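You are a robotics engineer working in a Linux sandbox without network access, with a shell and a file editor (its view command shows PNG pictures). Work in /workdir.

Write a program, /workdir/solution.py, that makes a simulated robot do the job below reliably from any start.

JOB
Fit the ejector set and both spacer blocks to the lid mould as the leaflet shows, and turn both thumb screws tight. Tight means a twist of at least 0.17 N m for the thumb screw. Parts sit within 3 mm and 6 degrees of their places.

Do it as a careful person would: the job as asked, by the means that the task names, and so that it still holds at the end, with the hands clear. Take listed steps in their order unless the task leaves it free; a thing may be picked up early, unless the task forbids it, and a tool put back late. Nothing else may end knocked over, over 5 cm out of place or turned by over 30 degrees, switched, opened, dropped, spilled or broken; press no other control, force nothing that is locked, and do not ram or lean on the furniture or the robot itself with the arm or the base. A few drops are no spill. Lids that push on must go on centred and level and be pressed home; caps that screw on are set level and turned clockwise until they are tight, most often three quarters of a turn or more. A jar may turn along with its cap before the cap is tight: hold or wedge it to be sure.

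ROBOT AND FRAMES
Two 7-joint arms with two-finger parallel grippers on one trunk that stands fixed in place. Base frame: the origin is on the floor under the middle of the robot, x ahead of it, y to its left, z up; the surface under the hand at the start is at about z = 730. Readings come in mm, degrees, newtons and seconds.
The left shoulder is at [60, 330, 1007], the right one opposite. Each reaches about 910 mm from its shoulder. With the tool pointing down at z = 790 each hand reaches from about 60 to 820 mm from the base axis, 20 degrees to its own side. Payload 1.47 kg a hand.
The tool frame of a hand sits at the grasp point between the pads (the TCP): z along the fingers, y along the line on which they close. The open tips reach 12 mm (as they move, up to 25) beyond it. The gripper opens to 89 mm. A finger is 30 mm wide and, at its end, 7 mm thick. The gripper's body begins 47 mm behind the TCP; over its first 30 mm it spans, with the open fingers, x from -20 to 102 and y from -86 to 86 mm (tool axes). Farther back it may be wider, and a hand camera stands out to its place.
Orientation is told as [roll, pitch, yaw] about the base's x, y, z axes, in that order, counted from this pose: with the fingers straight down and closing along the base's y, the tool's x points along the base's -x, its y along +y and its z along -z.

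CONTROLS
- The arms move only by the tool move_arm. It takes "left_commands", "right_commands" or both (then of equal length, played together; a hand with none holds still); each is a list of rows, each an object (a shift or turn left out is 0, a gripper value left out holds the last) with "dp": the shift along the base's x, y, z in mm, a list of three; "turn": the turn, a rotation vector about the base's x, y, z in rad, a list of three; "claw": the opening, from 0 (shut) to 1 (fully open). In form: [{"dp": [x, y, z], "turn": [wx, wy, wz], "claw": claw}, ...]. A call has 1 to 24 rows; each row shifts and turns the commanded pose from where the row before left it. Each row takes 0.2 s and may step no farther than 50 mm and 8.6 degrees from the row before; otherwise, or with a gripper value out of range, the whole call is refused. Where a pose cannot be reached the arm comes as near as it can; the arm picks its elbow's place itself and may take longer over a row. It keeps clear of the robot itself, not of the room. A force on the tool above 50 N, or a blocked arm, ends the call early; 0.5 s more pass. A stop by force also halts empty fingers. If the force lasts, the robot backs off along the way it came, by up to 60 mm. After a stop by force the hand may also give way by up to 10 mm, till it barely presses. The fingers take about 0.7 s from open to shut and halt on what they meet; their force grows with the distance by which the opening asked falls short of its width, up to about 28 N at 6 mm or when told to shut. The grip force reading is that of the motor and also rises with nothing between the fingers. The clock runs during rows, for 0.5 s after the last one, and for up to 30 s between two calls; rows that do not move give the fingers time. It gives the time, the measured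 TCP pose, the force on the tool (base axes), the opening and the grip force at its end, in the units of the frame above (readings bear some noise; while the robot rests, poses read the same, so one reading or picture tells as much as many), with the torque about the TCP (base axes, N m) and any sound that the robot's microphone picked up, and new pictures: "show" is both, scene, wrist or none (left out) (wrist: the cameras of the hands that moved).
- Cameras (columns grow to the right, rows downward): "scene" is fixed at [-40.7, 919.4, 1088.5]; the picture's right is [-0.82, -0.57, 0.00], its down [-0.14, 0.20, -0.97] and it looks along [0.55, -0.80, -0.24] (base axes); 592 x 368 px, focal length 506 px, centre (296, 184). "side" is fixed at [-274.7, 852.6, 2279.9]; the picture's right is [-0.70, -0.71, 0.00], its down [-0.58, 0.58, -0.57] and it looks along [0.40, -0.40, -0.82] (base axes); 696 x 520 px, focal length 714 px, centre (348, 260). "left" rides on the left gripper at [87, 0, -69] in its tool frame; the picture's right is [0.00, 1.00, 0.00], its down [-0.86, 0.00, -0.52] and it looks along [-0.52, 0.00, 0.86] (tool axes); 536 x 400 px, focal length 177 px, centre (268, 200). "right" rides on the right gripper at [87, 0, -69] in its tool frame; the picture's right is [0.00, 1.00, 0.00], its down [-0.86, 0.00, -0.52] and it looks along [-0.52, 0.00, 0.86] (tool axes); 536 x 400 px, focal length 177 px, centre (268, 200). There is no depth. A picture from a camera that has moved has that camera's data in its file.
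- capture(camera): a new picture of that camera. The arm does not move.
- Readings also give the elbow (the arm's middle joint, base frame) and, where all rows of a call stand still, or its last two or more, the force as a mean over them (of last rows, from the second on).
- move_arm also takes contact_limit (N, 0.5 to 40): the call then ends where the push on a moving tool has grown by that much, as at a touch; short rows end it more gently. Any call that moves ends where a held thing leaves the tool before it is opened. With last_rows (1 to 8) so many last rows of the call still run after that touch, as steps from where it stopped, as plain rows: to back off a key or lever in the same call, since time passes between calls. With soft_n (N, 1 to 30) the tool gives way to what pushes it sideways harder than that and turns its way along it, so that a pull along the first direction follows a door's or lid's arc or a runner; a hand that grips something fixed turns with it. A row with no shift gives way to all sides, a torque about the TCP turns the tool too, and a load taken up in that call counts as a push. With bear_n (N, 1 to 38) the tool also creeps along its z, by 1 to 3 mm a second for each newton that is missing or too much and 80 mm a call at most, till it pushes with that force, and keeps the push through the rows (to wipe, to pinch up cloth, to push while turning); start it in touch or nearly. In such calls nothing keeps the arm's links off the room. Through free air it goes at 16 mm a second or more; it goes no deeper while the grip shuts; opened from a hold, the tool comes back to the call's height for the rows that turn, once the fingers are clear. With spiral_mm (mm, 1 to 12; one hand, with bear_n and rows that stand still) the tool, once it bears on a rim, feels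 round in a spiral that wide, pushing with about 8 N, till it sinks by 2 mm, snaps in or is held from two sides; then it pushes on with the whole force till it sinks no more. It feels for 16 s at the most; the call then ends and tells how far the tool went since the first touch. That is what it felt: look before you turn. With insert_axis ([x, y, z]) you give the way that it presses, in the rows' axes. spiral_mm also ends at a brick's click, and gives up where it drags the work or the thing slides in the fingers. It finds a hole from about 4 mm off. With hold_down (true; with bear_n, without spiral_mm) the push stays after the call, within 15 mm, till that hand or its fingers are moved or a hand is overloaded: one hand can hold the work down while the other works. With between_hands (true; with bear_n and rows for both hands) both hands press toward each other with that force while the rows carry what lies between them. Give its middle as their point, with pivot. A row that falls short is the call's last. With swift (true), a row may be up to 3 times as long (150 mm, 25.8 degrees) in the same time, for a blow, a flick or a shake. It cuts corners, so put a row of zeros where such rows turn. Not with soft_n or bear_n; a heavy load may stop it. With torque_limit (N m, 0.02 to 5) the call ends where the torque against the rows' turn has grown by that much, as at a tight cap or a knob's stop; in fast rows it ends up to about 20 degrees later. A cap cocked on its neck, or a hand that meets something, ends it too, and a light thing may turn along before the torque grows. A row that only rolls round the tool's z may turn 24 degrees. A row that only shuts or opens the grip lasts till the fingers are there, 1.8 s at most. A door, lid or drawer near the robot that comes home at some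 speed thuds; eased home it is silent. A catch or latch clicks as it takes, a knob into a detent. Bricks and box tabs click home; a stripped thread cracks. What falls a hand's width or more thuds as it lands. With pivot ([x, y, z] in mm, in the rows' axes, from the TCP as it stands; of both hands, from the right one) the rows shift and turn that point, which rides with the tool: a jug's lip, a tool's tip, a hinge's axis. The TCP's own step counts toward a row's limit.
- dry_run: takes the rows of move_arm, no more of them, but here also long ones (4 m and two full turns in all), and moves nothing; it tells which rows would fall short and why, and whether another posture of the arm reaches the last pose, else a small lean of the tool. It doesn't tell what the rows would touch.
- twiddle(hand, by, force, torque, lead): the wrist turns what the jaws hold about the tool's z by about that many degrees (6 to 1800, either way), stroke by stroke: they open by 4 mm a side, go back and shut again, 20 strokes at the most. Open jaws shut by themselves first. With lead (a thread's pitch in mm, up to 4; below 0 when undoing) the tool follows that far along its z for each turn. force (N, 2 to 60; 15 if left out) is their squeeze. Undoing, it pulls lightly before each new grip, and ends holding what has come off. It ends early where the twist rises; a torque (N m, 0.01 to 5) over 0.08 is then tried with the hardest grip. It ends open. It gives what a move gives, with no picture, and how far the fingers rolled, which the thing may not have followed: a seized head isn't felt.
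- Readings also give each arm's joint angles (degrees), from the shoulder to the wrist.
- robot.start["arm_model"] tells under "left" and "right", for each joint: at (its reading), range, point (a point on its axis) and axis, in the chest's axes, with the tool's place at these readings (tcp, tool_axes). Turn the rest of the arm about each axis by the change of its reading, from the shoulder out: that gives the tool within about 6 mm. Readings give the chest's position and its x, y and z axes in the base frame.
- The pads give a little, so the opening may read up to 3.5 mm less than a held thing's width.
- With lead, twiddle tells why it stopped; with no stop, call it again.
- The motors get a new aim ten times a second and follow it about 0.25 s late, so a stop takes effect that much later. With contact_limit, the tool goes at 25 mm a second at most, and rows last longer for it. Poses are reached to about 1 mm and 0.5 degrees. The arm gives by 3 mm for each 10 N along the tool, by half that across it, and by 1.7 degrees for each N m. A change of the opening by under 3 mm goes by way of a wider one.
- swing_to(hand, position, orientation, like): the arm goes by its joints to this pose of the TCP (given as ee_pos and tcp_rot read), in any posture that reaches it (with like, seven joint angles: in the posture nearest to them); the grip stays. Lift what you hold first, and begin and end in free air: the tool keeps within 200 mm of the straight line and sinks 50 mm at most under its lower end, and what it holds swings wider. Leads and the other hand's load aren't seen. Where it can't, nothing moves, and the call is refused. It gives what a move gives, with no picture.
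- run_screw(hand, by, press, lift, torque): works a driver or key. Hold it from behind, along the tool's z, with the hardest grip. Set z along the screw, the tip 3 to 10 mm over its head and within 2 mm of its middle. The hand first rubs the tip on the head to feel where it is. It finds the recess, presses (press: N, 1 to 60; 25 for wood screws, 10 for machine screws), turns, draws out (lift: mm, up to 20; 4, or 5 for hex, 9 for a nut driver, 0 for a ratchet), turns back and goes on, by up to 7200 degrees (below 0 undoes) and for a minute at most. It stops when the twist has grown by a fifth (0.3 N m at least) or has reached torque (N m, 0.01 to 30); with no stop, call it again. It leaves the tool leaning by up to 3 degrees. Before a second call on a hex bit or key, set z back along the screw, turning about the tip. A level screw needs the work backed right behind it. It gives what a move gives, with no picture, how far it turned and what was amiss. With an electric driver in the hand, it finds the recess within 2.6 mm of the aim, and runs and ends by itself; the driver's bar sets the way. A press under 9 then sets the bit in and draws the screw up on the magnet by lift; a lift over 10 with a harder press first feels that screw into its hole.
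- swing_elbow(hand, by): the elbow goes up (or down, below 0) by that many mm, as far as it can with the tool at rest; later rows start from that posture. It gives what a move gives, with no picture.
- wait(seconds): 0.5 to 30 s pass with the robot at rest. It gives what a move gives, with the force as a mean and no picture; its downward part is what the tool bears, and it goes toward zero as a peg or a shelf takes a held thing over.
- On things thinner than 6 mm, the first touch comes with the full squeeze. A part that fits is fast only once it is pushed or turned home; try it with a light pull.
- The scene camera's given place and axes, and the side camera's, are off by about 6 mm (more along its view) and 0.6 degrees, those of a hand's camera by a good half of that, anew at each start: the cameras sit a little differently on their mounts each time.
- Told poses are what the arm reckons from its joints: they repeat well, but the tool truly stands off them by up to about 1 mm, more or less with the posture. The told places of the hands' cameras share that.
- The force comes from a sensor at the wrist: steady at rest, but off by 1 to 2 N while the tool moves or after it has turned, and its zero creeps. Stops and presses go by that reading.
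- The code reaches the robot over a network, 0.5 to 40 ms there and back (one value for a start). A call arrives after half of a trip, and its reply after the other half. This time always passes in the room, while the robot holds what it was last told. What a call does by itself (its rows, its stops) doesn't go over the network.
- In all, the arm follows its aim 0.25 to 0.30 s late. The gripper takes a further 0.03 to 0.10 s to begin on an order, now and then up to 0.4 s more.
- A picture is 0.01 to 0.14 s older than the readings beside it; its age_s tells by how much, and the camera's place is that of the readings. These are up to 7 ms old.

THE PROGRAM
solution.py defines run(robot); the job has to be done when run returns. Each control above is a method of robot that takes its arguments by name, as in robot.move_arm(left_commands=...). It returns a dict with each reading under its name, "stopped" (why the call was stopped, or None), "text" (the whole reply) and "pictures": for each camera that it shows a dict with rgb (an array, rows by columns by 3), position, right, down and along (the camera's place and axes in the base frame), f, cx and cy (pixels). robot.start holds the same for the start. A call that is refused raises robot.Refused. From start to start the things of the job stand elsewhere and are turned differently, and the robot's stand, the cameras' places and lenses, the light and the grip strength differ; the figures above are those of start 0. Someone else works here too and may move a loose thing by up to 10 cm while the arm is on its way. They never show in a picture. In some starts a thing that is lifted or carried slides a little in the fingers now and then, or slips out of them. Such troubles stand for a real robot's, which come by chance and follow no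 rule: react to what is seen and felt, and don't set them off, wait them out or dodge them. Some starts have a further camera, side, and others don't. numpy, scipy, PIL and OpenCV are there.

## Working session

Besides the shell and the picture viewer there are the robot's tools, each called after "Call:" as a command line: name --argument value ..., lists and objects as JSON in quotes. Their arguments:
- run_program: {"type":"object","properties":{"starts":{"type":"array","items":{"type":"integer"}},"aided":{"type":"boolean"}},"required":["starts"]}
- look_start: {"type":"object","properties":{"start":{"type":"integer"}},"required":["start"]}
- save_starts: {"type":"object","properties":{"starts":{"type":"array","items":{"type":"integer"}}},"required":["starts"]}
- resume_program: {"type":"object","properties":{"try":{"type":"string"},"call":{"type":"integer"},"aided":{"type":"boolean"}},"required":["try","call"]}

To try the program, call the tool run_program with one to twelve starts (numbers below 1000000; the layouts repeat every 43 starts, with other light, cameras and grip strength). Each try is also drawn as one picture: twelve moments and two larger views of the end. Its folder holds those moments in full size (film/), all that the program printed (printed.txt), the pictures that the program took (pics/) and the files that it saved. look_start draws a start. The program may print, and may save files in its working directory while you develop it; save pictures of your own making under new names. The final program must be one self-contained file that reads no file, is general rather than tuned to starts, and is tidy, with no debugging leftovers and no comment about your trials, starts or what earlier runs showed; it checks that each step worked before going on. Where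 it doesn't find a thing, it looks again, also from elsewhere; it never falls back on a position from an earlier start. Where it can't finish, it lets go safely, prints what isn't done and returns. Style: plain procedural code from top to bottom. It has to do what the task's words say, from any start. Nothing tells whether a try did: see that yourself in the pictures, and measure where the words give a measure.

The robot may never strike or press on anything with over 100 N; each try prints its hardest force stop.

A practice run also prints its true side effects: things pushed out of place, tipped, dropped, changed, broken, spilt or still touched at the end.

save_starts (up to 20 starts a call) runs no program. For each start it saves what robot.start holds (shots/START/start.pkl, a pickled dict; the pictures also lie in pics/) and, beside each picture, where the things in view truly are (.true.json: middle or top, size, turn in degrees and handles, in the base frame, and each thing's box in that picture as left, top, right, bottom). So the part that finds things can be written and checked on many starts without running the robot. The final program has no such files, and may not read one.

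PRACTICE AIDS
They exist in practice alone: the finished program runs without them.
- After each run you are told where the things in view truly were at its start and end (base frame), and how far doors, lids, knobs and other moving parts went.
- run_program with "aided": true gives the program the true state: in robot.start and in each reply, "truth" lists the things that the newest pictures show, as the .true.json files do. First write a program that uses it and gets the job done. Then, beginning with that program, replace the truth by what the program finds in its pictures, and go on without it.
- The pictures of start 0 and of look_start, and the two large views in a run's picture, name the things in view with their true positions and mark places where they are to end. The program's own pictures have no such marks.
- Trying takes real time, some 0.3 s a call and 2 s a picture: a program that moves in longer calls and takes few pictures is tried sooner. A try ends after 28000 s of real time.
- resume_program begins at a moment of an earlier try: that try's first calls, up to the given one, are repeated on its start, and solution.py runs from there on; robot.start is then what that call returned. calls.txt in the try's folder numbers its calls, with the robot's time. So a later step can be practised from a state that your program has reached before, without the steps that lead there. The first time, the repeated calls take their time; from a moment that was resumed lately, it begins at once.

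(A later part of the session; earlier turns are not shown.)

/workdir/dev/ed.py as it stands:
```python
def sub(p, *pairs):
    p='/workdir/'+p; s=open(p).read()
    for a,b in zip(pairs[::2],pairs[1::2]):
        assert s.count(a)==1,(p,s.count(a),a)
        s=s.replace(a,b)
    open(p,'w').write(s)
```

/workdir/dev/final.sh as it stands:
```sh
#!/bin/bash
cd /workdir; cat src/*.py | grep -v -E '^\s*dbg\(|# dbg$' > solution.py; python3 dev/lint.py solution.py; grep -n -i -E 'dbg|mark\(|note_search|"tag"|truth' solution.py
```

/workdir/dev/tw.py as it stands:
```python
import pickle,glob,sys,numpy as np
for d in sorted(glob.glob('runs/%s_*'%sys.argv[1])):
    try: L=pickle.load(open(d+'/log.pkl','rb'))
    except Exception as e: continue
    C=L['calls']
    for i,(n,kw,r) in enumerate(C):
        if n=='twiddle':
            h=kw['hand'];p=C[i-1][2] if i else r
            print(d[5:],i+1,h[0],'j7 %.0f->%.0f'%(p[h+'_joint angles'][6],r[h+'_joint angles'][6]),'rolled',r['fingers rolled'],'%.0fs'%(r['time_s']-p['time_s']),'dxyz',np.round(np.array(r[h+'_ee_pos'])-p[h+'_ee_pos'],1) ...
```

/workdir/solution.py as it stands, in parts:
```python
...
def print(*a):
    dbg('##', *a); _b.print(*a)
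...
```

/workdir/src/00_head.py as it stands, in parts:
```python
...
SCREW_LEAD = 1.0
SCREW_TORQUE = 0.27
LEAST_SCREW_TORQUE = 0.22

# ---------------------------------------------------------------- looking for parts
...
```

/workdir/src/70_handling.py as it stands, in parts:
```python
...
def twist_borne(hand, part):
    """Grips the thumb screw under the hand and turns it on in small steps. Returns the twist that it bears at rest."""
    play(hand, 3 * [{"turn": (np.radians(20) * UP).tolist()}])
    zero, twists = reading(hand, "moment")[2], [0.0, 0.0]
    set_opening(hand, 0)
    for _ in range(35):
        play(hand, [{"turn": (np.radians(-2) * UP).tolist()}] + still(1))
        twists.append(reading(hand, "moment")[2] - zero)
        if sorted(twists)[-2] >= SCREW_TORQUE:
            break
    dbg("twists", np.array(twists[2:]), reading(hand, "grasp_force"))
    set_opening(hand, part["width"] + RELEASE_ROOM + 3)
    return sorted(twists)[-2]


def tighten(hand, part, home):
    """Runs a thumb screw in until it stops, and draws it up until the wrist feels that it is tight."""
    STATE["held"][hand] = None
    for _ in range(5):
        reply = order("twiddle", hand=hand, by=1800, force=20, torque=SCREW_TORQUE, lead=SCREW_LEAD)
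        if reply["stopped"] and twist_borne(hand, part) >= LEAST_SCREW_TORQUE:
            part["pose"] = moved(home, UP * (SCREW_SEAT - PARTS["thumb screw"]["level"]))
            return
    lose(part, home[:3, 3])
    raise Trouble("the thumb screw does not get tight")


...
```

Call:
run_program --starts '[29,51,63,10,643082,933199]' --aided true

```text
start 29: the program ran to its end; ended at 1160 s after 551 calls; force stops 0; side effects: none; picture: runs/028_start29/film.png
truly, at the start (base frame, mm): pin plate middle [598.0, 225.0, 756.0], turned -90.0 degrees; back plate middle [598.0, -315.0, 756.0], turned -90.0 degrees; guide pillar middle [393.0, -237.0, 777.0], turned -90.0 degrees; spring sleeve middle [514.0, -196.0, 752.0], turned 166.0 degrees; spacer block middle [478.0, 180.0, 766.0], turned 91.0 degrees; guide pillar middle [393.0, -287.0, 777.0], turned -90.0 degrees; spring sleeve middle [309.0, 103.0, 742.0], turned -76.0 degrees; spacer block middle [460.0, -390.0, 766.0], turned 80.0 degrees; ejector pin middle [393.0, 294.0, 778.0], turned -90.0 degrees; ejector pin middle [393.0, 248.0, 778.0], turned -90.0 degrees; ejector pin middle [393.0, 202.0, 778.0], turned -90.0 degrees; ejector pin middle [393.0, 156.0, 778.0], turned -90.0 degrees; thumb screw middle [393.0, -339.0, 768.0], turned -90.0 degrees; thumb screw middle [393.0, -393.0, 768.0], turned -90.0 degrees; lid mould middle [548.0, -45.0, 774.0], turned -90.0 degrees; mould kit board middle [508.0, -45.0, 748.0], turned -90.0 degrees
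truly, at the end (base frame, mm): pin plate middle [548.0, -45.0, 819.0], turned -91.0 degrees; back plate middle [548.0, -44.0, 829.0], turned -91.0 degrees; guide pillar middle [549.0, 33.0, 807.0], turned -90.0 degrees; spring sleeve middle [548.0, 34.0, 804.0], turned 161.0 degrees; spacer block middle [610.0, -45.0, 818.0], turned 90.0 degrees; guide pillar middle [547.0, -123.0, 807.0], turned -91.0 degrees; spring sleeve middle [548.0, -123.0, 804.0], turned -129.0 degrees; spacer block middle [486.0, -44.0, 818.0], turned 90.0 degrees; ejector pin middle [523.0, 4.0, 788.0], turned -93.0 degrees; ejector pin middle [521.0, -92.0, 788.0], turned -88.0 degrees; ejector pin middle [575.0, 3.0, 788.0], turned -104.0 degrees; ejector pin middle [573.0, -93.0, 788.0], turned -96.0 degrees; thumb screw middle [549.0, -7.0, 838.0], turned 59.0 degrees; thumb screw middle [547.0, -83.0, 838.0], turned 58.0 degrees; lid mould middle [548.0, -45.0, 774.0], turned -90.0 degrees; mould kit board middle [508.0, -45.0, 748.0], turned -90.0 degrees
twists [0.26, 0.28, 0.25, 0.25, 0.22, 0.21, 0.2, 0.2, 0.15, 0.16, 0.17, 0.16, 0.1, 0.14, 0.19, 0.22, 0.28] 19.9 | twists [0.31, 0.27] 19.7
END screw: bore 0.24 after 1 steps; it turned -1.0
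END screw: bore 0.21 0.23 after 2 steps; it turned 0.0

start 51: the program ran to its end; ended at 1130 s after 588 calls; force stops 0; side effects: none; picture: runs/028_start51/film.png
truly, at the start (base frame, mm): pin plate middle [548.0, 275.0, 756.0], turned -90.0 degrees; back plate middle [548.0, -265.0, 756.0], turned -90.0 degrees; guide pillar middle [343.0, -187.0, 777.0], turned -90.0 degrees; spring sleeve middle [411.0, 252.0, 752.0], turned -127.0 degrees; spacer block middle [480.0, 270.0, 766.0], turned -86.0 degrees; guide pillar middle [343.0, -237.0, 777.0], turned -90.0 degrees; spring sleeve middle [296.0, -37.0, 752.0], turned -172.0 degrees; spacer block middle [471.0, -236.0, 766.0], turned -89.0 degrees; ejector pin middle [343.0, 344.0, 778.0], turned -90.0 degrees; ejector pin middle [343.0, 298.0, 778.0], turned -90.0 degrees; ejector pin middle [343.0, 252.0, 778.0], turned -90.0 degrees; ejector pin middle [343.0, 206.0, 778.0], turned -90.0 degrees; thumb screw middle [343.0, -289.0, 768.0], turned -90.0 degrees; thumb screw middle [343.0, -343.0, 768.0], turned -90.0 degrees; lid mould middle [498.0, 5.0, 774.0], turned -90.0 degrees; mould kit board middle [458.0, 5.0, 748.0], turned -90.0 degrees
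truly, at the end (base frame, mm): pin plate middle [498.0, 5.0, 819.0], turned -91.0 degrees; back plate middle [498.0, 5.0, 829.0], turned -91.0 degrees; guide pillar middle [499.0, 83.0, 807.0], turned -89.0 degrees; spring sleeve middle [498.0, 83.0, 804.0], turned -127.0 degrees; spacer block middle [436.0, 5.0, 818.0], turned -90.0 degrees; guide pillar middle [497.0, -73.0, 807.0], turned -76.0 degrees; spring sleeve middle [497.0, -73.0, 804.0], turned -166.0 degrees; spacer block middle [560.0, 5.0, 818.0], turned -90.0 degrees; ejector pin middle [473.0, 53.0, 788.0], turned -91.0 degrees; ejector pin middle [471.0, -43.0, 788.0], turned -99.0 degrees; ejector pin middle [525.0, 53.0, 788.0], turned -90.0 degrees; ejector pin middle [523.0, -43.0, 788.0], turned -92.0 degrees; thumb screw middle [499.0, 43.0, 838.0], turned 56.0 degrees; thumb screw middle [497.0, -33.0, 838.0], turned 55.0 degrees; lid mould middle [498.0, 5.0, 774.0], turned -90.0 degrees; mould kit board middle [458.0, 5.0, 748.0], turned -90.0 degrees
twists [0.23, 0.26, 0.22, 0.25, 0.25, 0.21, 0.23, 0.19, 0.17, 0.16, 0.15, 0.16, 0.11, 0.15, 0.18, 0.2, 0.23, 0.28, 0.26, 0.25, 0.28] 19.9 | twists [0.19, 0.26, 0.19, 0.2, 0.19, 0.2, 0.19, 0.18, 0.18, 0.17, 0.14, 0.12, 0.12, 0.15, 0.18, 0.22, 0.22, 0.26, 0.23, 0.22, 0.2, 0.23, 0.2, 0.2, 0.18, 0.14, 0.13, 0.18, 0.1, 0.12, 0.18, 0.16, 0.23, 0.19, 0.24] 19.5
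END screw: bore 0.20 0.20 0.21 0.27 after 15 steps; it turned -2.0
END screw: bore 0.20 0.24 after 2 steps; it turned 0.0

start 63: the program ran to its end; ended at 1215 s after 609 calls; force stops 0; side effects: none; picture: runs/028_start63/film.png
truly, at the start (base frame, mm): pin plate middle [698.0, 225.0, 756.0], turned -90.0 degrees; back plate middle [698.0, -315.0, 756.0], turned -90.0 degrees; guide pillar middle [493.0, -237.0, 777.0], turned -90.0 degrees; spring sleeve middle [447.0, -260.0, 752.0], turned -150.0 degrees; spacer block middle [506.0, 363.0, 766.0], turned -159.0 degrees; guide pillar middle [493.0, -287.0, 777.0], turned -90.0 degrees; spring sleeve middle [567.0, 158.0, 752.0], turned 137.0 degrees; spacer block middle [480.0, -60.0, 766.0], turned -94.0 degrees; ejector pin middle [493.0, 294.0, 778.0], turned -90.0 degrees; ejector pin middle [493.0, 248.0, 778.0], turned -90.0 degrees; ejector pin middle [493.0, 202.0, 778.0], turned -90.0 degrees; ejector pin middle [493.0, 156.0, 778.0], turned -90.0 degrees; thumb screw middle [493.0, -339.0, 768.0], turned -90.0 degrees; thumb screw middle [493.0, -393.0, 768.0], turned -90.0 degrees; lid mould middle [648.0, -45.0, 774.0], turned -90.0 degrees; mould kit board middle [608.0, -45.0, 748.0], turned -90.0 degrees
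truly, at the end (base frame, mm): pin plate middle [648.0, -45.0, 819.0], turned -91.0 degrees; back plate middle [648.0, -45.0, 829.0], turned -92.0 degrees; guide pillar middle [649.0, 33.0, 807.0], turned -85.0 degrees; spring sleeve middle [647.0, -122.0, 804.0], turned -145.0 degrees; spacer block middle [586.0, -45.0, 818.0], turned 90.0 degrees; guide pillar middle [647.0, -122.0, 807.0], turned -79.0 degrees; spring sleeve middle [649.0, 33.0, 804.0], turned 137.0 degrees; spacer block middle [710.0, -45.0, 818.0], turned -90.0 degrees; ejector pin middle [623.0, 3.0, 788.0], turned -73.0 degrees; ejector pin middle [621.0, -93.0, 788.0], turned -109.0 degrees; ejector pin middle [673.0, -93.0, 788.0], turned -93.0 degrees; thumb screw middle [649.0, -7.0, 838.0], turned 59.0 degrees; thumb screw middle [647.0, -83.0, 838.0], turned 57.0 degrees; lid mould middle [648.0, -45.0, 774.0], turned -90.0 degrees; mould kit board middle [608.0, -45.0, 748.0], turned -90.0 degrees; reject base with a missing corner middle [320.0, 660.0, 861.0], turned 98.0 degrees
twists [0.23, 0.2, 0.18, 0.18, 0.18, 0.15, 0.14, 0.13, 0.15, 0.14, 0.1, 0.08, 0.1, 0.12, 0.16, 0.19, 0.21, 0.19, 0.15, 0.19, 0.18, 0.17, 0.18, 0.16, 0.14, 0.14, 0.12, 0.1, 0.07, 0.1, 0.16, 0.2, 0.25, 0.28, 0.26] 22.2 | twists [0.21, 0.22, 0.19, 0.19, 0.17, 0.16, 0.15, 0.17, 0.14, 0.12, 0.11, 0.08, 0.14, 0.19, 0.23, 0.23, 0.24, 0.21, 0.24, 0.21, 0.24, 0.18, 0.17, 0.18, 0.14, 0.14, 0.12, 0.08, 0.12, 0.15, 0.19, 0.22, 0.3, 0.24, 0.24] 21.6
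END screw: bore 0.11 0.12 0.20 0.22 after 13 steps; it turned -1.0
END screw: bore 0.10 0.14 0.20 0.22 after 14 steps; it turned 0.0

start 10: the program ran to its end; ended at 1280 s after 654 calls; force stops 0; side effects: none; picture: runs/028_start10/film.png
truly, at the start (base frame, mm): pin plate middle [498.0, 275.0, 756.0], turned -90.0 degrees; back plate middle [498.0, -265.0, 756.0], turned -90.0 degrees; guide pillar middle [293.0, -187.0, 777.0], turned -90.0 degrees; spring sleeve middle [417.0, -199.0, 752.0], turned -43.0 degrees; spacer block middle [375.0, 350.0, 766.0], turned 125.0 degrees; guide pillar middle [293.0, -237.0, 777.0], turned -90.0 degrees; spring sleeve middle [321.0, -4.0, 752.0], turned -80.0 degrees; spacer block middle [425.0, -399.0, 766.0], turned -10.0 degrees; ejector pin middle [293.0, 344.0, 778.0], turned -90.0 degrees; ejector pin middle [293.0, 298.0, 778.0], turned -90.0 degrees; ejector pin middle [293.0, 252.0, 778.0], turned -90.0 degrees; ejector pin middle [293.0, 206.0, 778.0], turned -90.0 degrees; thumb screw middle [293.0, -289.0, 768.0], turned -90.0 degrees; thumb screw middle [293.0, -343.0, 768.0], turned -90.0 degrees; lid mould middle [448.0, 5.0, 774.0], turned -90.0 degrees; mould kit board middle [408.0, 5.0, 748.0], turned -90.0 degrees
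truly, at the end (base frame, mm): pin plate middle [448.0, 5.0, 819.0], turned -91.0 degrees; back plate middle [448.0, 5.0, 829.0], turned -91.0 degrees; guide pillar middle [449.0, 83.0, 807.0], turned -81.0 degrees; spring sleeve middle [447.0, -72.0, 804.0], turned -40.0 degrees; spacer block middle [510.0, 5.0, 818.0], turned 90.0 degrees; guide pillar middle [447.0, -73.0, 807.0], turned -99.0 degrees; spring sleeve middle [449.0, 83.0, 804.0], turned -74.0 degrees; spacer block middle [386.0, 6.0, 818.0], turned 90.0 degrees; ejector pin middle [423.0, 54.0, 788.0], turned -92.0 degrees; ejector pin middle [421.0, -42.0, 788.0], turned -88.0 degrees; ejector pin middle [475.0, 53.0, 788.0], turned -97.0 degrees; ejector pin middle [473.0, -43.0, 788.0], turned -91.0 degrees; thumb screw middle [449.0, 43.0, 838.0], turned 54.0 degrees; thumb screw middle [447.0, -33.0, 838.0], turned 53.0 degrees; lid mould middle [448.0, 5.0, 774.0], turned -90.0 degrees; mould kit board middle [408.0, 5.0, 748.0], turned -90.0 degrees
the fingers did not close well on the spring sleeve; trying again
twists [0.2, 0.19, 0.2, 0.2, 0.17, 0.17, 0.16, 0.16, 0.13, 0.1, 0.09, 0.13, 0.19, 0.22, 0.22, 0.26, 0.22, 0.21, 0.23, 0.18, 0.19, 0.16, 0.16, 0.16, 0.15, 0.13, 0.09, 0.12, 0.17, 0.18, 0.26, 0.27, 0.26, 0.24, 0.23] 21.0 | twists [0.27, 0.22, 0.24, 0.2, 0.19, 0.18, 0.18, 0.18, 0.16, 0.14, 0.13, 0.12, 0.1, 0.16, 0.16, 0.2, 0.22, 0.21, 0.23, 0.22, 0.22, 0.19, 0.18, 0.18, 0.09, 0.16, 0.14, 0.1, 0.09, 0.15, 0.17, 0.21, 0.2, 0.21, 0.2] 20.7
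END screw: bore 0.09 0.14 0.20 0.24 after 15 steps; it turned -2.0
END screw: bore 0.14 0.17 0.17 0.25 after 16 steps; it turned -2.0

start 643082: the program ran to its end; ended at 1135 s after 528 calls; force stops 0; side effects: none; picture: runs/028_start643082/film.png
truly, at the start (base frame, mm): pin plate middle [648.0, 225.0, 756.0], turned -90.0 degrees; back plate middle [648.0, -315.0, 756.0], turned -90.0 degrees; guide pillar middle [443.0, -237.0, 777.0], turned -90.0 degrees; spring sleeve middle [376.0, -244.0, 740.0], turned -21.0 degrees; spacer block middle [526.0, 191.0, 766.0], turned -114.0 degrees; guide pillar middle [443.0, -287.0, 777.0], turned -90.0 degrees; spring sleeve middle [372.0, -168.0, 740.0], turned 143.0 degrees; spacer block middle [533.0, -297.0, 766.0], turned -83.0 degrees; ejector pin middle [443.0, 294.0, 778.0], turned -90.0 degrees; ejector pin middle [443.0, 248.0, 778.0], turned -90.0 degrees; ejector pin middle [443.0, 202.0, 778.0], turned -90.0 degrees; ejector pin middle [443.0, 156.0, 778.0], turned -90.0 degrees; thumb screw middle [443.0, -339.0, 768.0], turned -90.0 degrees; thumb screw middle [443.0, -393.0, 768.0], turned -90.0 degrees; lid mould middle [598.0, -45.0, 774.0], turned -90.0 degrees; mould kit board middle [558.0, -45.0, 748.0], turned -90.0 degrees
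truly, at the end (base frame, mm): pin plate middle [598.0, -44.0, 819.0], turned -91.0 degrees; back plate middle [598.0, -44.0, 829.0], turned -91.0 degrees; guide pillar middle [599.0, 34.0, 807.0], turned -90.0 degrees; spring sleeve middle [597.0, -123.0, 804.0], turned -13.0 degrees; spacer block middle [660.0, -45.0, 818.0], turned -90.0 degrees; guide pillar middle [597.0, -123.0, 807.0], turned -96.0 degrees; spring sleeve middle [598.0, 34.0, 804.0], turned 89.0 degrees; spacer block middle [536.0, -45.0, 818.0], turned -90.0 degrees; ejector pin middle [573.0, 4.0, 788.0], turned -93.0 degrees; ejector pin middle [571.0, -92.0, 788.0], turned -97.0 degrees; ejector pin middle [625.0, 4.0, 788.0], turned -87.0 degrees; ejector pin middle [623.0, -92.0, 788.0], turned -87.0 degrees; thumb screw middle [599.0, -6.0, 838.0], turned 56.0 degrees; thumb screw middle [597.0, -82.0, 838.0], turned 53.0 degrees; lid mould middle [598.0, -45.0, 774.0], turned -90.0 degrees; mould kit board middle [558.0, -45.0, 748.0], turned -90.0 degrees
twists [0.26, 0.25, 0.28, 0.32] 27.3 | twists [0.3, 0.37] 28.0
END screw: bore 0.27 after 1 steps; it turned 0.0
END screw: bore 0.31 after 1 steps; it turned 0.0

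start 933199: the program ran to its end; ended at 1390 s after 681 calls; force stops 0; side effects: none; picture: runs/028_start933199/film.png
truly, at the start (base frame, mm): pin plate middle [598.0, 225.0, 756.0], turned -90.0 degrees; back plate middle [598.0, -315.0, 756.0], turned -90.0 degrees; guide pillar middle [393.0, -237.0, 777.0], turned -90.0 degrees; spring sleeve middle [326.0, 12.0, 740.0], turned 28.0 degrees; spacer block middle [481.0, 279.0, 766.0], turned -105.0 degrees; guide pillar middle [393.0, -287.0, 777.0], turned -90.0 degrees; spring sleeve middle [313.0, 176.0, 740.0], turned 127.0 degrees; spacer block middle [386.0, -128.0, 766.0], turned 123.0 degrees; ejector pin middle [393.0, 294.0, 778.0], turned -90.0 degrees; ejector pin middle [393.0, 248.0, 778.0], turned -90.0 degrees; ejector pin middle [393.0, 202.0, 778.0], turned -90.0 degrees; ejector pin middle [393.0, 156.0, 778.0], turned -90.0 degrees; thumb screw middle [393.0, -339.0, 768.0], turned -90.0 degrees; thumb screw middle [393.0, -393.0, 768.0], turned -90.0 degrees; lid mould middle [548.0, -45.0, 774.0], turned -90.0 degrees; mould kit board middle [508.0, -45.0, 748.0], turned -90.0 degrees
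truly, at the end (base frame, mm): pin plate middle [548.0, -44.0, 819.0], turned -91.0 degrees; back plate middle [548.0, -44.0, 829.0], turned -92.0 degrees; guide pillar middle [549.0, 34.0, 807.0], turned -85.0 degrees; spring sleeve middle [549.0, 34.0, 804.0], turned 31.0 degrees; spacer block middle [486.0, -45.0, 818.0], turned -90.0 degrees; guide pillar middle [547.0, -122.0, 807.0], turned -104.0 degrees; spring sleeve middle [547.0, -122.0, 804.0], turned 46.0 degrees; spacer block middle [610.0, -45.0, 818.0], turned 90.0 degrees; ejector pin middle [523.0, 4.0, 788.0], turned -92.0 degrees; ejector pin middle [521.0, -92.0, 788.0], turned -92.0 degrees; ejector pin middle [575.0, 3.0, 788.0], turned -46.0 degrees; ejector pin middle [573.0, -93.0, 788.0], turned 143.0 degrees; thumb screw middle [549.0, -6.0, 838.0], turned 57.0 degrees; thumb screw middle [547.0, -82.0, 838.0], turned 53.0 degrees; lid mould middle [548.0, -45.0, 774.0], turned -90.0 degrees; mould kit board middle [508.0, -45.0, 748.0], turned -90.0 degrees
the guide pillar left the fingers; trying again
the ejector pin is not felt at its height; trying again
twists [0.24, 0.27, 0.22, 0.21, 0.22, 0.19, 0.18, 0.18, 0.14, 0.15, 0.15, 0.14, 0.08, 0.11, 0.15, 0.22, 0.26, 0.25, 0.26, 0.22, 0.24, 0.22, 0.21, 0.19, 0.18, 0.17, 0.13, 0.14, 0.14, 0.07, 0.15, 0.16, 0.2, 0.28] 20.5 | twists [0.3, 0.26, 0.21, 0.22, 0.24, 0.21, 0.2, 0.17, 0.18, 0.17, 0.15, 0.13, 0.12, 0.16, 0.22, 0.26, 0.26, 0.25, 0.24, 0.22, 0.24, 0.26, 0.23, 0.24, 0.19, 0.21, 0.15, 0.16, 0.08, 0.15, 0.18, 0.22, 0.27] 20.4
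END screw: bore 0.24 after 1 steps; it turned 0.0
END screw: bore 0.25 after 1 steps; it turned 0.0
```

```bash
cd /workdir && python3 dev/tw.py 028; grep -n -B14 -A3 "did not close well" runs/028_start10/log.txt | cut -c1-230; grep -n -B22 -A3 "not felt at its height" runs/028_start933199/log.txt | cut -c1-230
```

```text
028_start10 437 r j7 47->150 rolled 1020.0 63s dxyz [ 0.  -0.7 -2.5] w 37.1 g 20.4 
028_start10 438 r j7 150->9 rolled 627.0 56s dxyz [-0.2  0.2 -1.6] w 36.4 g 0.0  rose to the torque asked for
028_start10 505 r j7 40->158 rolled 1020.0 62s dxyz [ 0.4  0.  -2.8] w 37.4 g 20.7 
028_start10 506 r j7 158->-1 rolled 670.0 65s dxyz [-1.2  0.3 -1.8] w 37.1 g 0.1  rose to the torque asked for
028_start29 410 r j7 34->176 rolled 1050.0 61s dxyz [-0.6 -0.3 -2.8] w 37.6 g 20.2 
028_start29 411 r j7 176->21 rolled 599.0 55s dxyz [-0.6  1.2 -1.6] w 37.3 g 0.1  rose to the torque asked for
028_start29 461 r j7 45->159 rolled 1020.0 62s dxyz [ 0.2 -1.2 -3.2] w 36.0 g 19.6 
028_start29 462 r j7 159->20 rolled 619.0 55s dxyz [ 0.1  1.4 -2. ] w 36.3 g 0.1  rose to the torque asked for
028_start51 400 r j7 42->154 rolled 1030.0 62s dxyz [-0.5 -0.8 -1.9] w 36.4 g 20.1 
028_start51 401 r j7 154->1 rolled 604.0 55s dxyz [ 0.7 -0.1 -2.3] w 37.7 g 0.0  rose to the torque asked for
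028_start51 456 r j7 39->153 rolled 1020.0 62s dxyz [-0.4  0.4 -2.7] w 37.7 g 19.9 
028_start51 457 r j7 153->23 rolled 619.0 55s dxyz [-0.2 -1.1 -2.7] w 37.1 g 0.0  rose to the torque asked for
028_start63 395 r j7 31->162 rolled 1040.0 62s dxyz [-0.6  1.  -3.5] w 37.4 g 21.7 
028_start63 396 r j7 162->13 rolled 591.0 56s dxyz [ 0.1 -0.4 -2. ] w 37.1 g 0.2  rose to the torque asked for
028_start63 465 r j7 37->159 rolled 1030.0 62s dxyz [ 0.6  0.1 -2.9] w 37.1 g 21.9 
028_start63 466 r j7 159->-17 rolled 644.0 65s dxyz [ 0.9  0.  -2.1] w 36.4 g 0.0  rose to the torque asked for
028_start643082 408 r j7 44->156 rolled 1030.0 64s dxyz [-0.1 -1.7 -3.2] w 37.6 g 28.2 
028_start643082 409 r j7 156->18 rolled 602.0 56s dxyz [-0.8  0.8 -0.9] w 36.9 g 0.1  rose to the torque asked for
028_start643082 444 r j7 43->176 rolled 1050.0 63s dxyz [-0.9  0.6 -2.5] w 36.9 g 28.1 
028_start643082 445 r j7 176->18 rolled 582.0 55s dxyz [ 0.2  0.5 -1.8] w 36.1 g 0.2  rose to the torque asked for
028_start933199 500 r j7 43->150 rolled 1020.0 62s dxyz [-0.3 -0.6 -1.3] w 38.0 g 20.9 
028_start933199 501 r j7 150->21 rolled 628.0 56s dxyz [-1.   1.1 -0.3] w 37.5 g 0.1  rose to the torque asked for
028_start933199 567 r j7 45->158 rolled 1020.0 63s dxyz [-1.4 -1.4 -2.3] w 36.5 g 20.9 
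028_start933199 568 r j7 158->18 rolled 618.0 56s dxyz [ 1.3  0.6 -2.5] w 36.5 g 0.0  rose to the torque asked for
229-plan spring sleeve 2.88 ('left', 25, 49, 0, [0.0, 0.0, 27.9], [(157, [0.0, -0.0, 0.0]), (150, [0.0, -0.0, 0.0])])
230-160 318s park/rise/go r [448.6, -72.5, 904.8] [0.1, -0.1, -165.1] F [-0.1, 0.1, -0.3] M [-0.01, -0.02, -0.01] w 80.1 0.2
231-161 322s take_turn/park/go r [339.7, -419.6, 1001.0] [0.0, -0.1, -179.9] F [0.0, -0.1, -0.2] M [0.01, 0.01, 0.0] w 80.1 0.2
232-162 dry_run every row is in reach
233-163 dry_run every row is in reach
234-164 325s travel/follow/go l [321.5, -3.6, 877.9] [0.0, -0.3, 157.6] F [0.2, 0.7, -0.3] M [-0.04, 0.04, 0.0] w 48.6 0.1
235-165 327s travel/follow/go l [321.1, -3.6, 819.9] [0.1, 0.3, 157.1] F [0.3, 0.5, 0.0] M [-0.02, 0.08, 0.01] w 48.6 0.1
236-166 328s fit_once/take_hold/look l [321.3, -3.7, 820.4] [0.1, 0.4, 157.2] F [0.3, 0.5, -0.2] M [-0.03, 0.06, 0.01] w 48.6 0.1
237-   view 44 hover spring sleeve ([321.0, -4.0, 752.0], -80.0, 0)
238-confirm spring sleeve 0.75 [0.23, -0.3, -0.01] turn 0.03
239-167 330s fit_once/take_hold/go l [321.5, -3.4, 790.3] [0.1, -0.2, 157.2] F [-0.1, -0.2, 0.1] M [0.03, -0.02, 0.0] w 48.6 0.0
240-168 332s fit_once/take_hold/go l [321.5, -4.0, 768.7] [-0.5, 0.2, 157.2] F [0.1, 0.0, -0.1] M [-0.01, 0.01, -0.02] w 48.6 0.0
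241-169 333s fit_once/take_hold/set_opening l [321.7, -4.2, 769.6] [-0.4, 0.2, 157.2] F [-0.1, 0.2, -0.1] M [-0.06, 0.01, -0.01] w 0.0 15.7
242-170 335s fit_once/take_hold/set_opening l [321.7, -4.2, 769.6] [-0.4, 0.2, 157.2] F [-0.0, 0.2, -0.1] M [-0.04, 0.0, -0.01] w 49.3 0.1
243:## the fingers did not close well on the spring sleeve; trying again
244-171 336s free_hands/rise/go l [321.5, -4.5, 895.3] [-0.3, 0.2, 157.2] F [0.2, -0.2, 0.0] M [0.01, 0.03, -0.02] w 49.3 0.1
245-172 338s park/rise/go l [321.8, -4.1, 904.6] [-0.3, 0.1, 157.3] F [0.1, 0.1, -0.2] M [-0.02, 0.02, 0.01] w 49.3 0.1
246-173 341s take_turn/park/go l [340.2, 421.1, 1000.8] [0.2, 0.2, -179.9] F [0.1, 0.3, 0.2] M [-0.04, 0.01, -0.01] w 49.3 0.1
455-320 612s fit_once/check_hold/look l [573.0, 3.0, 916.6] [0.1, -0.3, 165.1] F [-0.0, -0.0, -0.1] M [0.02, 0.0, 0.01] w 9.5 20.2
456-   view 64 held ejector pin ([577.0, 2.0, 863.0], -90.0, 0)
457-hold 0.2 0.63 14.0 [0.84] [-0.48, 0.38, -13.9] 0.22
458-321 613s engage/line_up/go l [574.1, 3.1, 919.6] [0.1, -0.3, 165.1] F [-0.1, 0.1, -0.4] M [0.0, -0.02, 0.0] w 9.5 20.8
459-322 614s line_up/nudge/shift l [574.3, 3.0, 917.3] [0.1, -0.3, 165.1] F [0.1, -0.1, 0.0] M [0.0, 0.01, 0.0] w 9.5 21.1
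460-323 616s fit_once/engage/shift l [574.4, 2.7, 910.9] [0.1, -0.2, 165.1] F [0.0, 0.1, 1.7] M [0.01, -0.05, 0.0] w 9.5 21.1 stopped in row 8 (left hand): the force on the tool changed by as much
461-engage [0.0, 0.0, 0.0] [-0.58, 0.09, -0.0] depth 3.92 True
462-324 618s fit_once/engage/shift l [574.8, 2.4, 910.0] [0.1, -0.2, 165.1] F [-0.1, 0.4, 3.5] M [0.03, 0.04, 0.01] w 9.5 20.8
463-engage [0.0, 0.0, 0.0] [-1.04, 0.28, -0.0] depth 4.82 False
464-325 619s push_home/nudge/shift l [574.7, 1.6, 909.7] [0.1, -0.1, 165.1] F [0.4, -0.3, 2.3] M [-0.02, 0.01, 0.0] w 9.5 20.4 stopped in row 4 (left hand): the force on the tool changed by as much
465-push 40.88 [-1.29, 1.07, -0.0] True
466-326 622s push_home/nudge/shift l [576.6, 1.3, 880.0] [0.2, 0.7, 165.1] F [-0.7, 0.6, 3.5] M [0.01, -0.01, 0.01] w 8.8 20.8 stopped in row 11 (left hand): the force on the tool changed by as muc
467-push 11.19 [-4.53, 1.05, -0.0] True
468-327 623s push_home/nudge/shift l [576.2, 2.1, 878.4] [0.3, 1.8, 165.2] F [0.4, 1.0, 15.2] M [0.02, -0.12, 0.0] w 9.5 20.0
469-push 9.63 [-5.76, 0.54, 0.0] False
470-328 626s fit_once/let_go/set_opening l [576.1, 1.5, 880.5] [0.4, 1.8, 165.2] F [0.0, -0.1, -0.2] M [0.01, 0.0, 0.0] w 18.8 0.1
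471-329 627s travel/follow/go l [572.0, 3.6, 884.0] [0.3, 0.8, 165.2] F [0.2, 0.1, -0.7] M [-0.02, 0.02, -0.01] w 18.8 0.0
472-330 628s travel/follow/go l [574.3, 2.6, 898.0] [-0.1, -0.1, 150.1] F [0.0, 0.1, -0.5] M [-0.03, -0.01, 0.01] w 0.0 16.6
473-331 629s travel/follow/go l [573.3, 3.4, 890.1] [0.0, -0.1, 150.2] F [0.3, 0.0, -0.2] M [0.0, 0.03, -0.01] w 0.0 16.9
474-332 630s fit_once/press_home/go l [574.3, 3.3, 885.7] [0.0, -0.1, 150.2] F [0.1, 0.1, 0.1] M [-0.02, 0.0, 0.0] w 0.0 18.4
475-333 633s fit_once/press_home/go l [575.2, 2.8, 853.2] [0.0, 0.3, 150.3] F [-0.9, 0.6, 2.0] M [0.0, -0.06, -0.01] w 0.0 17.7 stopped in row 14 (left hand): the force on the tool changed by as muc
476-press ejector pin 5.23
477:## the ejector pin is not felt at its height; trying again
478-334 634s free_hands/rise/go l [573.8, 3.4, 894.7] [0.0, 0.3, 150.3] F [-0.1, 0.0, -0.6] M [0.03, -0.01, 0.01] w 0.0 17.4
479-335 638s travel/follow/go l [577.9, 21.8, 880.9] [-0.2, -0.2, 77.1] F [-0.3, 0.8, -1.6] M [-0.12, -0.03, 0.02] w 88.8 0.0
480-336 638s travel/follow/go l [578.1, 22.9, 873.0] [0.3, 0.0, 77.7] F [-0.4, 0.7, -1.4] M [-0.1, -0.04, 0.02] w 88.8 0.1
```

```bash
cd /workdir && python3 - <<'E'
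exec(open('dev/ed.py').read())
sub('src/70_handling.py',
'''        if reply["stopped"] and twist_borne(hand, part) >= LEAST_SCREW_TORQUE:
''',
'''        twist = twist_borne(hand, part) if reply["stopped"] else 0.0
        if twist >= LEAST_SCREW_TORQUE:
            print(f"the thumb screw is tight: it bears {twist:.2f} N m")
''',
'''    """Grips the thumb screw under the hand and turns it on in small steps. Returns the twist that it bears at rest."""
''',
'''    """Grips the thumb screw under the hand and turns it on in small steps, over which the pads may slip and catch.

    Returns the greatest twist that it was felt to bear in two readings at rest.
    """
''')
sub('src/00_head.py','SCREW_TORQUE = 0.27\nLEAST_SCREW_TORQUE = 0.22\n','# In N m: what is aimed at, and what leaves room for the sensor\'s noise over the 0.17 asked for.\nSCREW_TORQUE = 0.27\nLEAST_SCREW_TORQUE = 0.21\n')
E
dev/final.sh; cp solution.py /tmp/final_v2.py; grep -n -A34 "^def twist_borne" solution.py; python3 -c "
import random
r=random.SystemRandom();s=[r.randrange(100,1000000) for _ in range(12)];print(s,[x%43 for x in s])"
```

```text
1733:def twist_borne(hand, part):
1734-    """Grips the thumb screw under the hand and turns it on in small steps, over which the pads may slip and catch.
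1735-
1736-    Returns the greatest twist that it was felt to bear in two readings at rest.
1737-    """
1738-    play(hand, 3 * [{"turn": (np.radians(20) * UP).tolist()}])
1739-    zero, twists = reading(hand, "moment")[2], [0.0, 0.0]
1740-    set_opening(hand, 0)
1741-    for _ in range(35):
1742-        play(hand, [{"turn": (np.radians(-2) * UP).tolist()}] + still(1))
1743-        twists.append(reading(hand, "moment")[2] - zero)
1744-        if sorted(twists)[-2] >= SCREW_TORQUE:
1745-            break
1746-    set_opening(hand, part["width"] + RELEASE_ROOM + 3)
1747-    return sorted(twists)[-2]
1748-
1749-
1750-def tighten(hand, part, home):
1751-    """Runs a thumb screw in until it stops, and draws it up until the wrist feels that it is tight."""
1752-    STATE["held"][hand] = None
1753-    for _ in range(5):
1754-        reply = order("twiddle", hand=hand, by=1800, force=20, torque=SCREW_TORQUE, lead=SCREW_LEAD)
1755-        twist = twist_borne(hand, part) if reply["stopped"] else 0.0
1756-        if twist >= LEAST_SCREW_TORQUE:
1757-            print(f"the thumb screw is tight: it bears {twist:.2f} N m")
1758-            part["pose"] = moved(home, UP * (SCREW_SEAT - PARTS["thumb screw"]["level"]))
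1759-            return
1760-    lose(part, home[:3, 3])
1761-    raise Trouble("the thumb screw does not get tight")
1762-
1763-
1764-def check_place(hand, part, home):
1765-    """Looks that a part sits in its place, and notes how it and what the next part goes on now stand."""
1766-    rise(hand, 128)
1767-    set_opening(hand, 80)
[596710, 761133, 866647, 46827, 312509, 268900, 235177, 813770, 841572, 752428, 869297, 642959] [42, 33, 25, 0, 28, 21, 10, 38, 19, 14, 9, 23]
```

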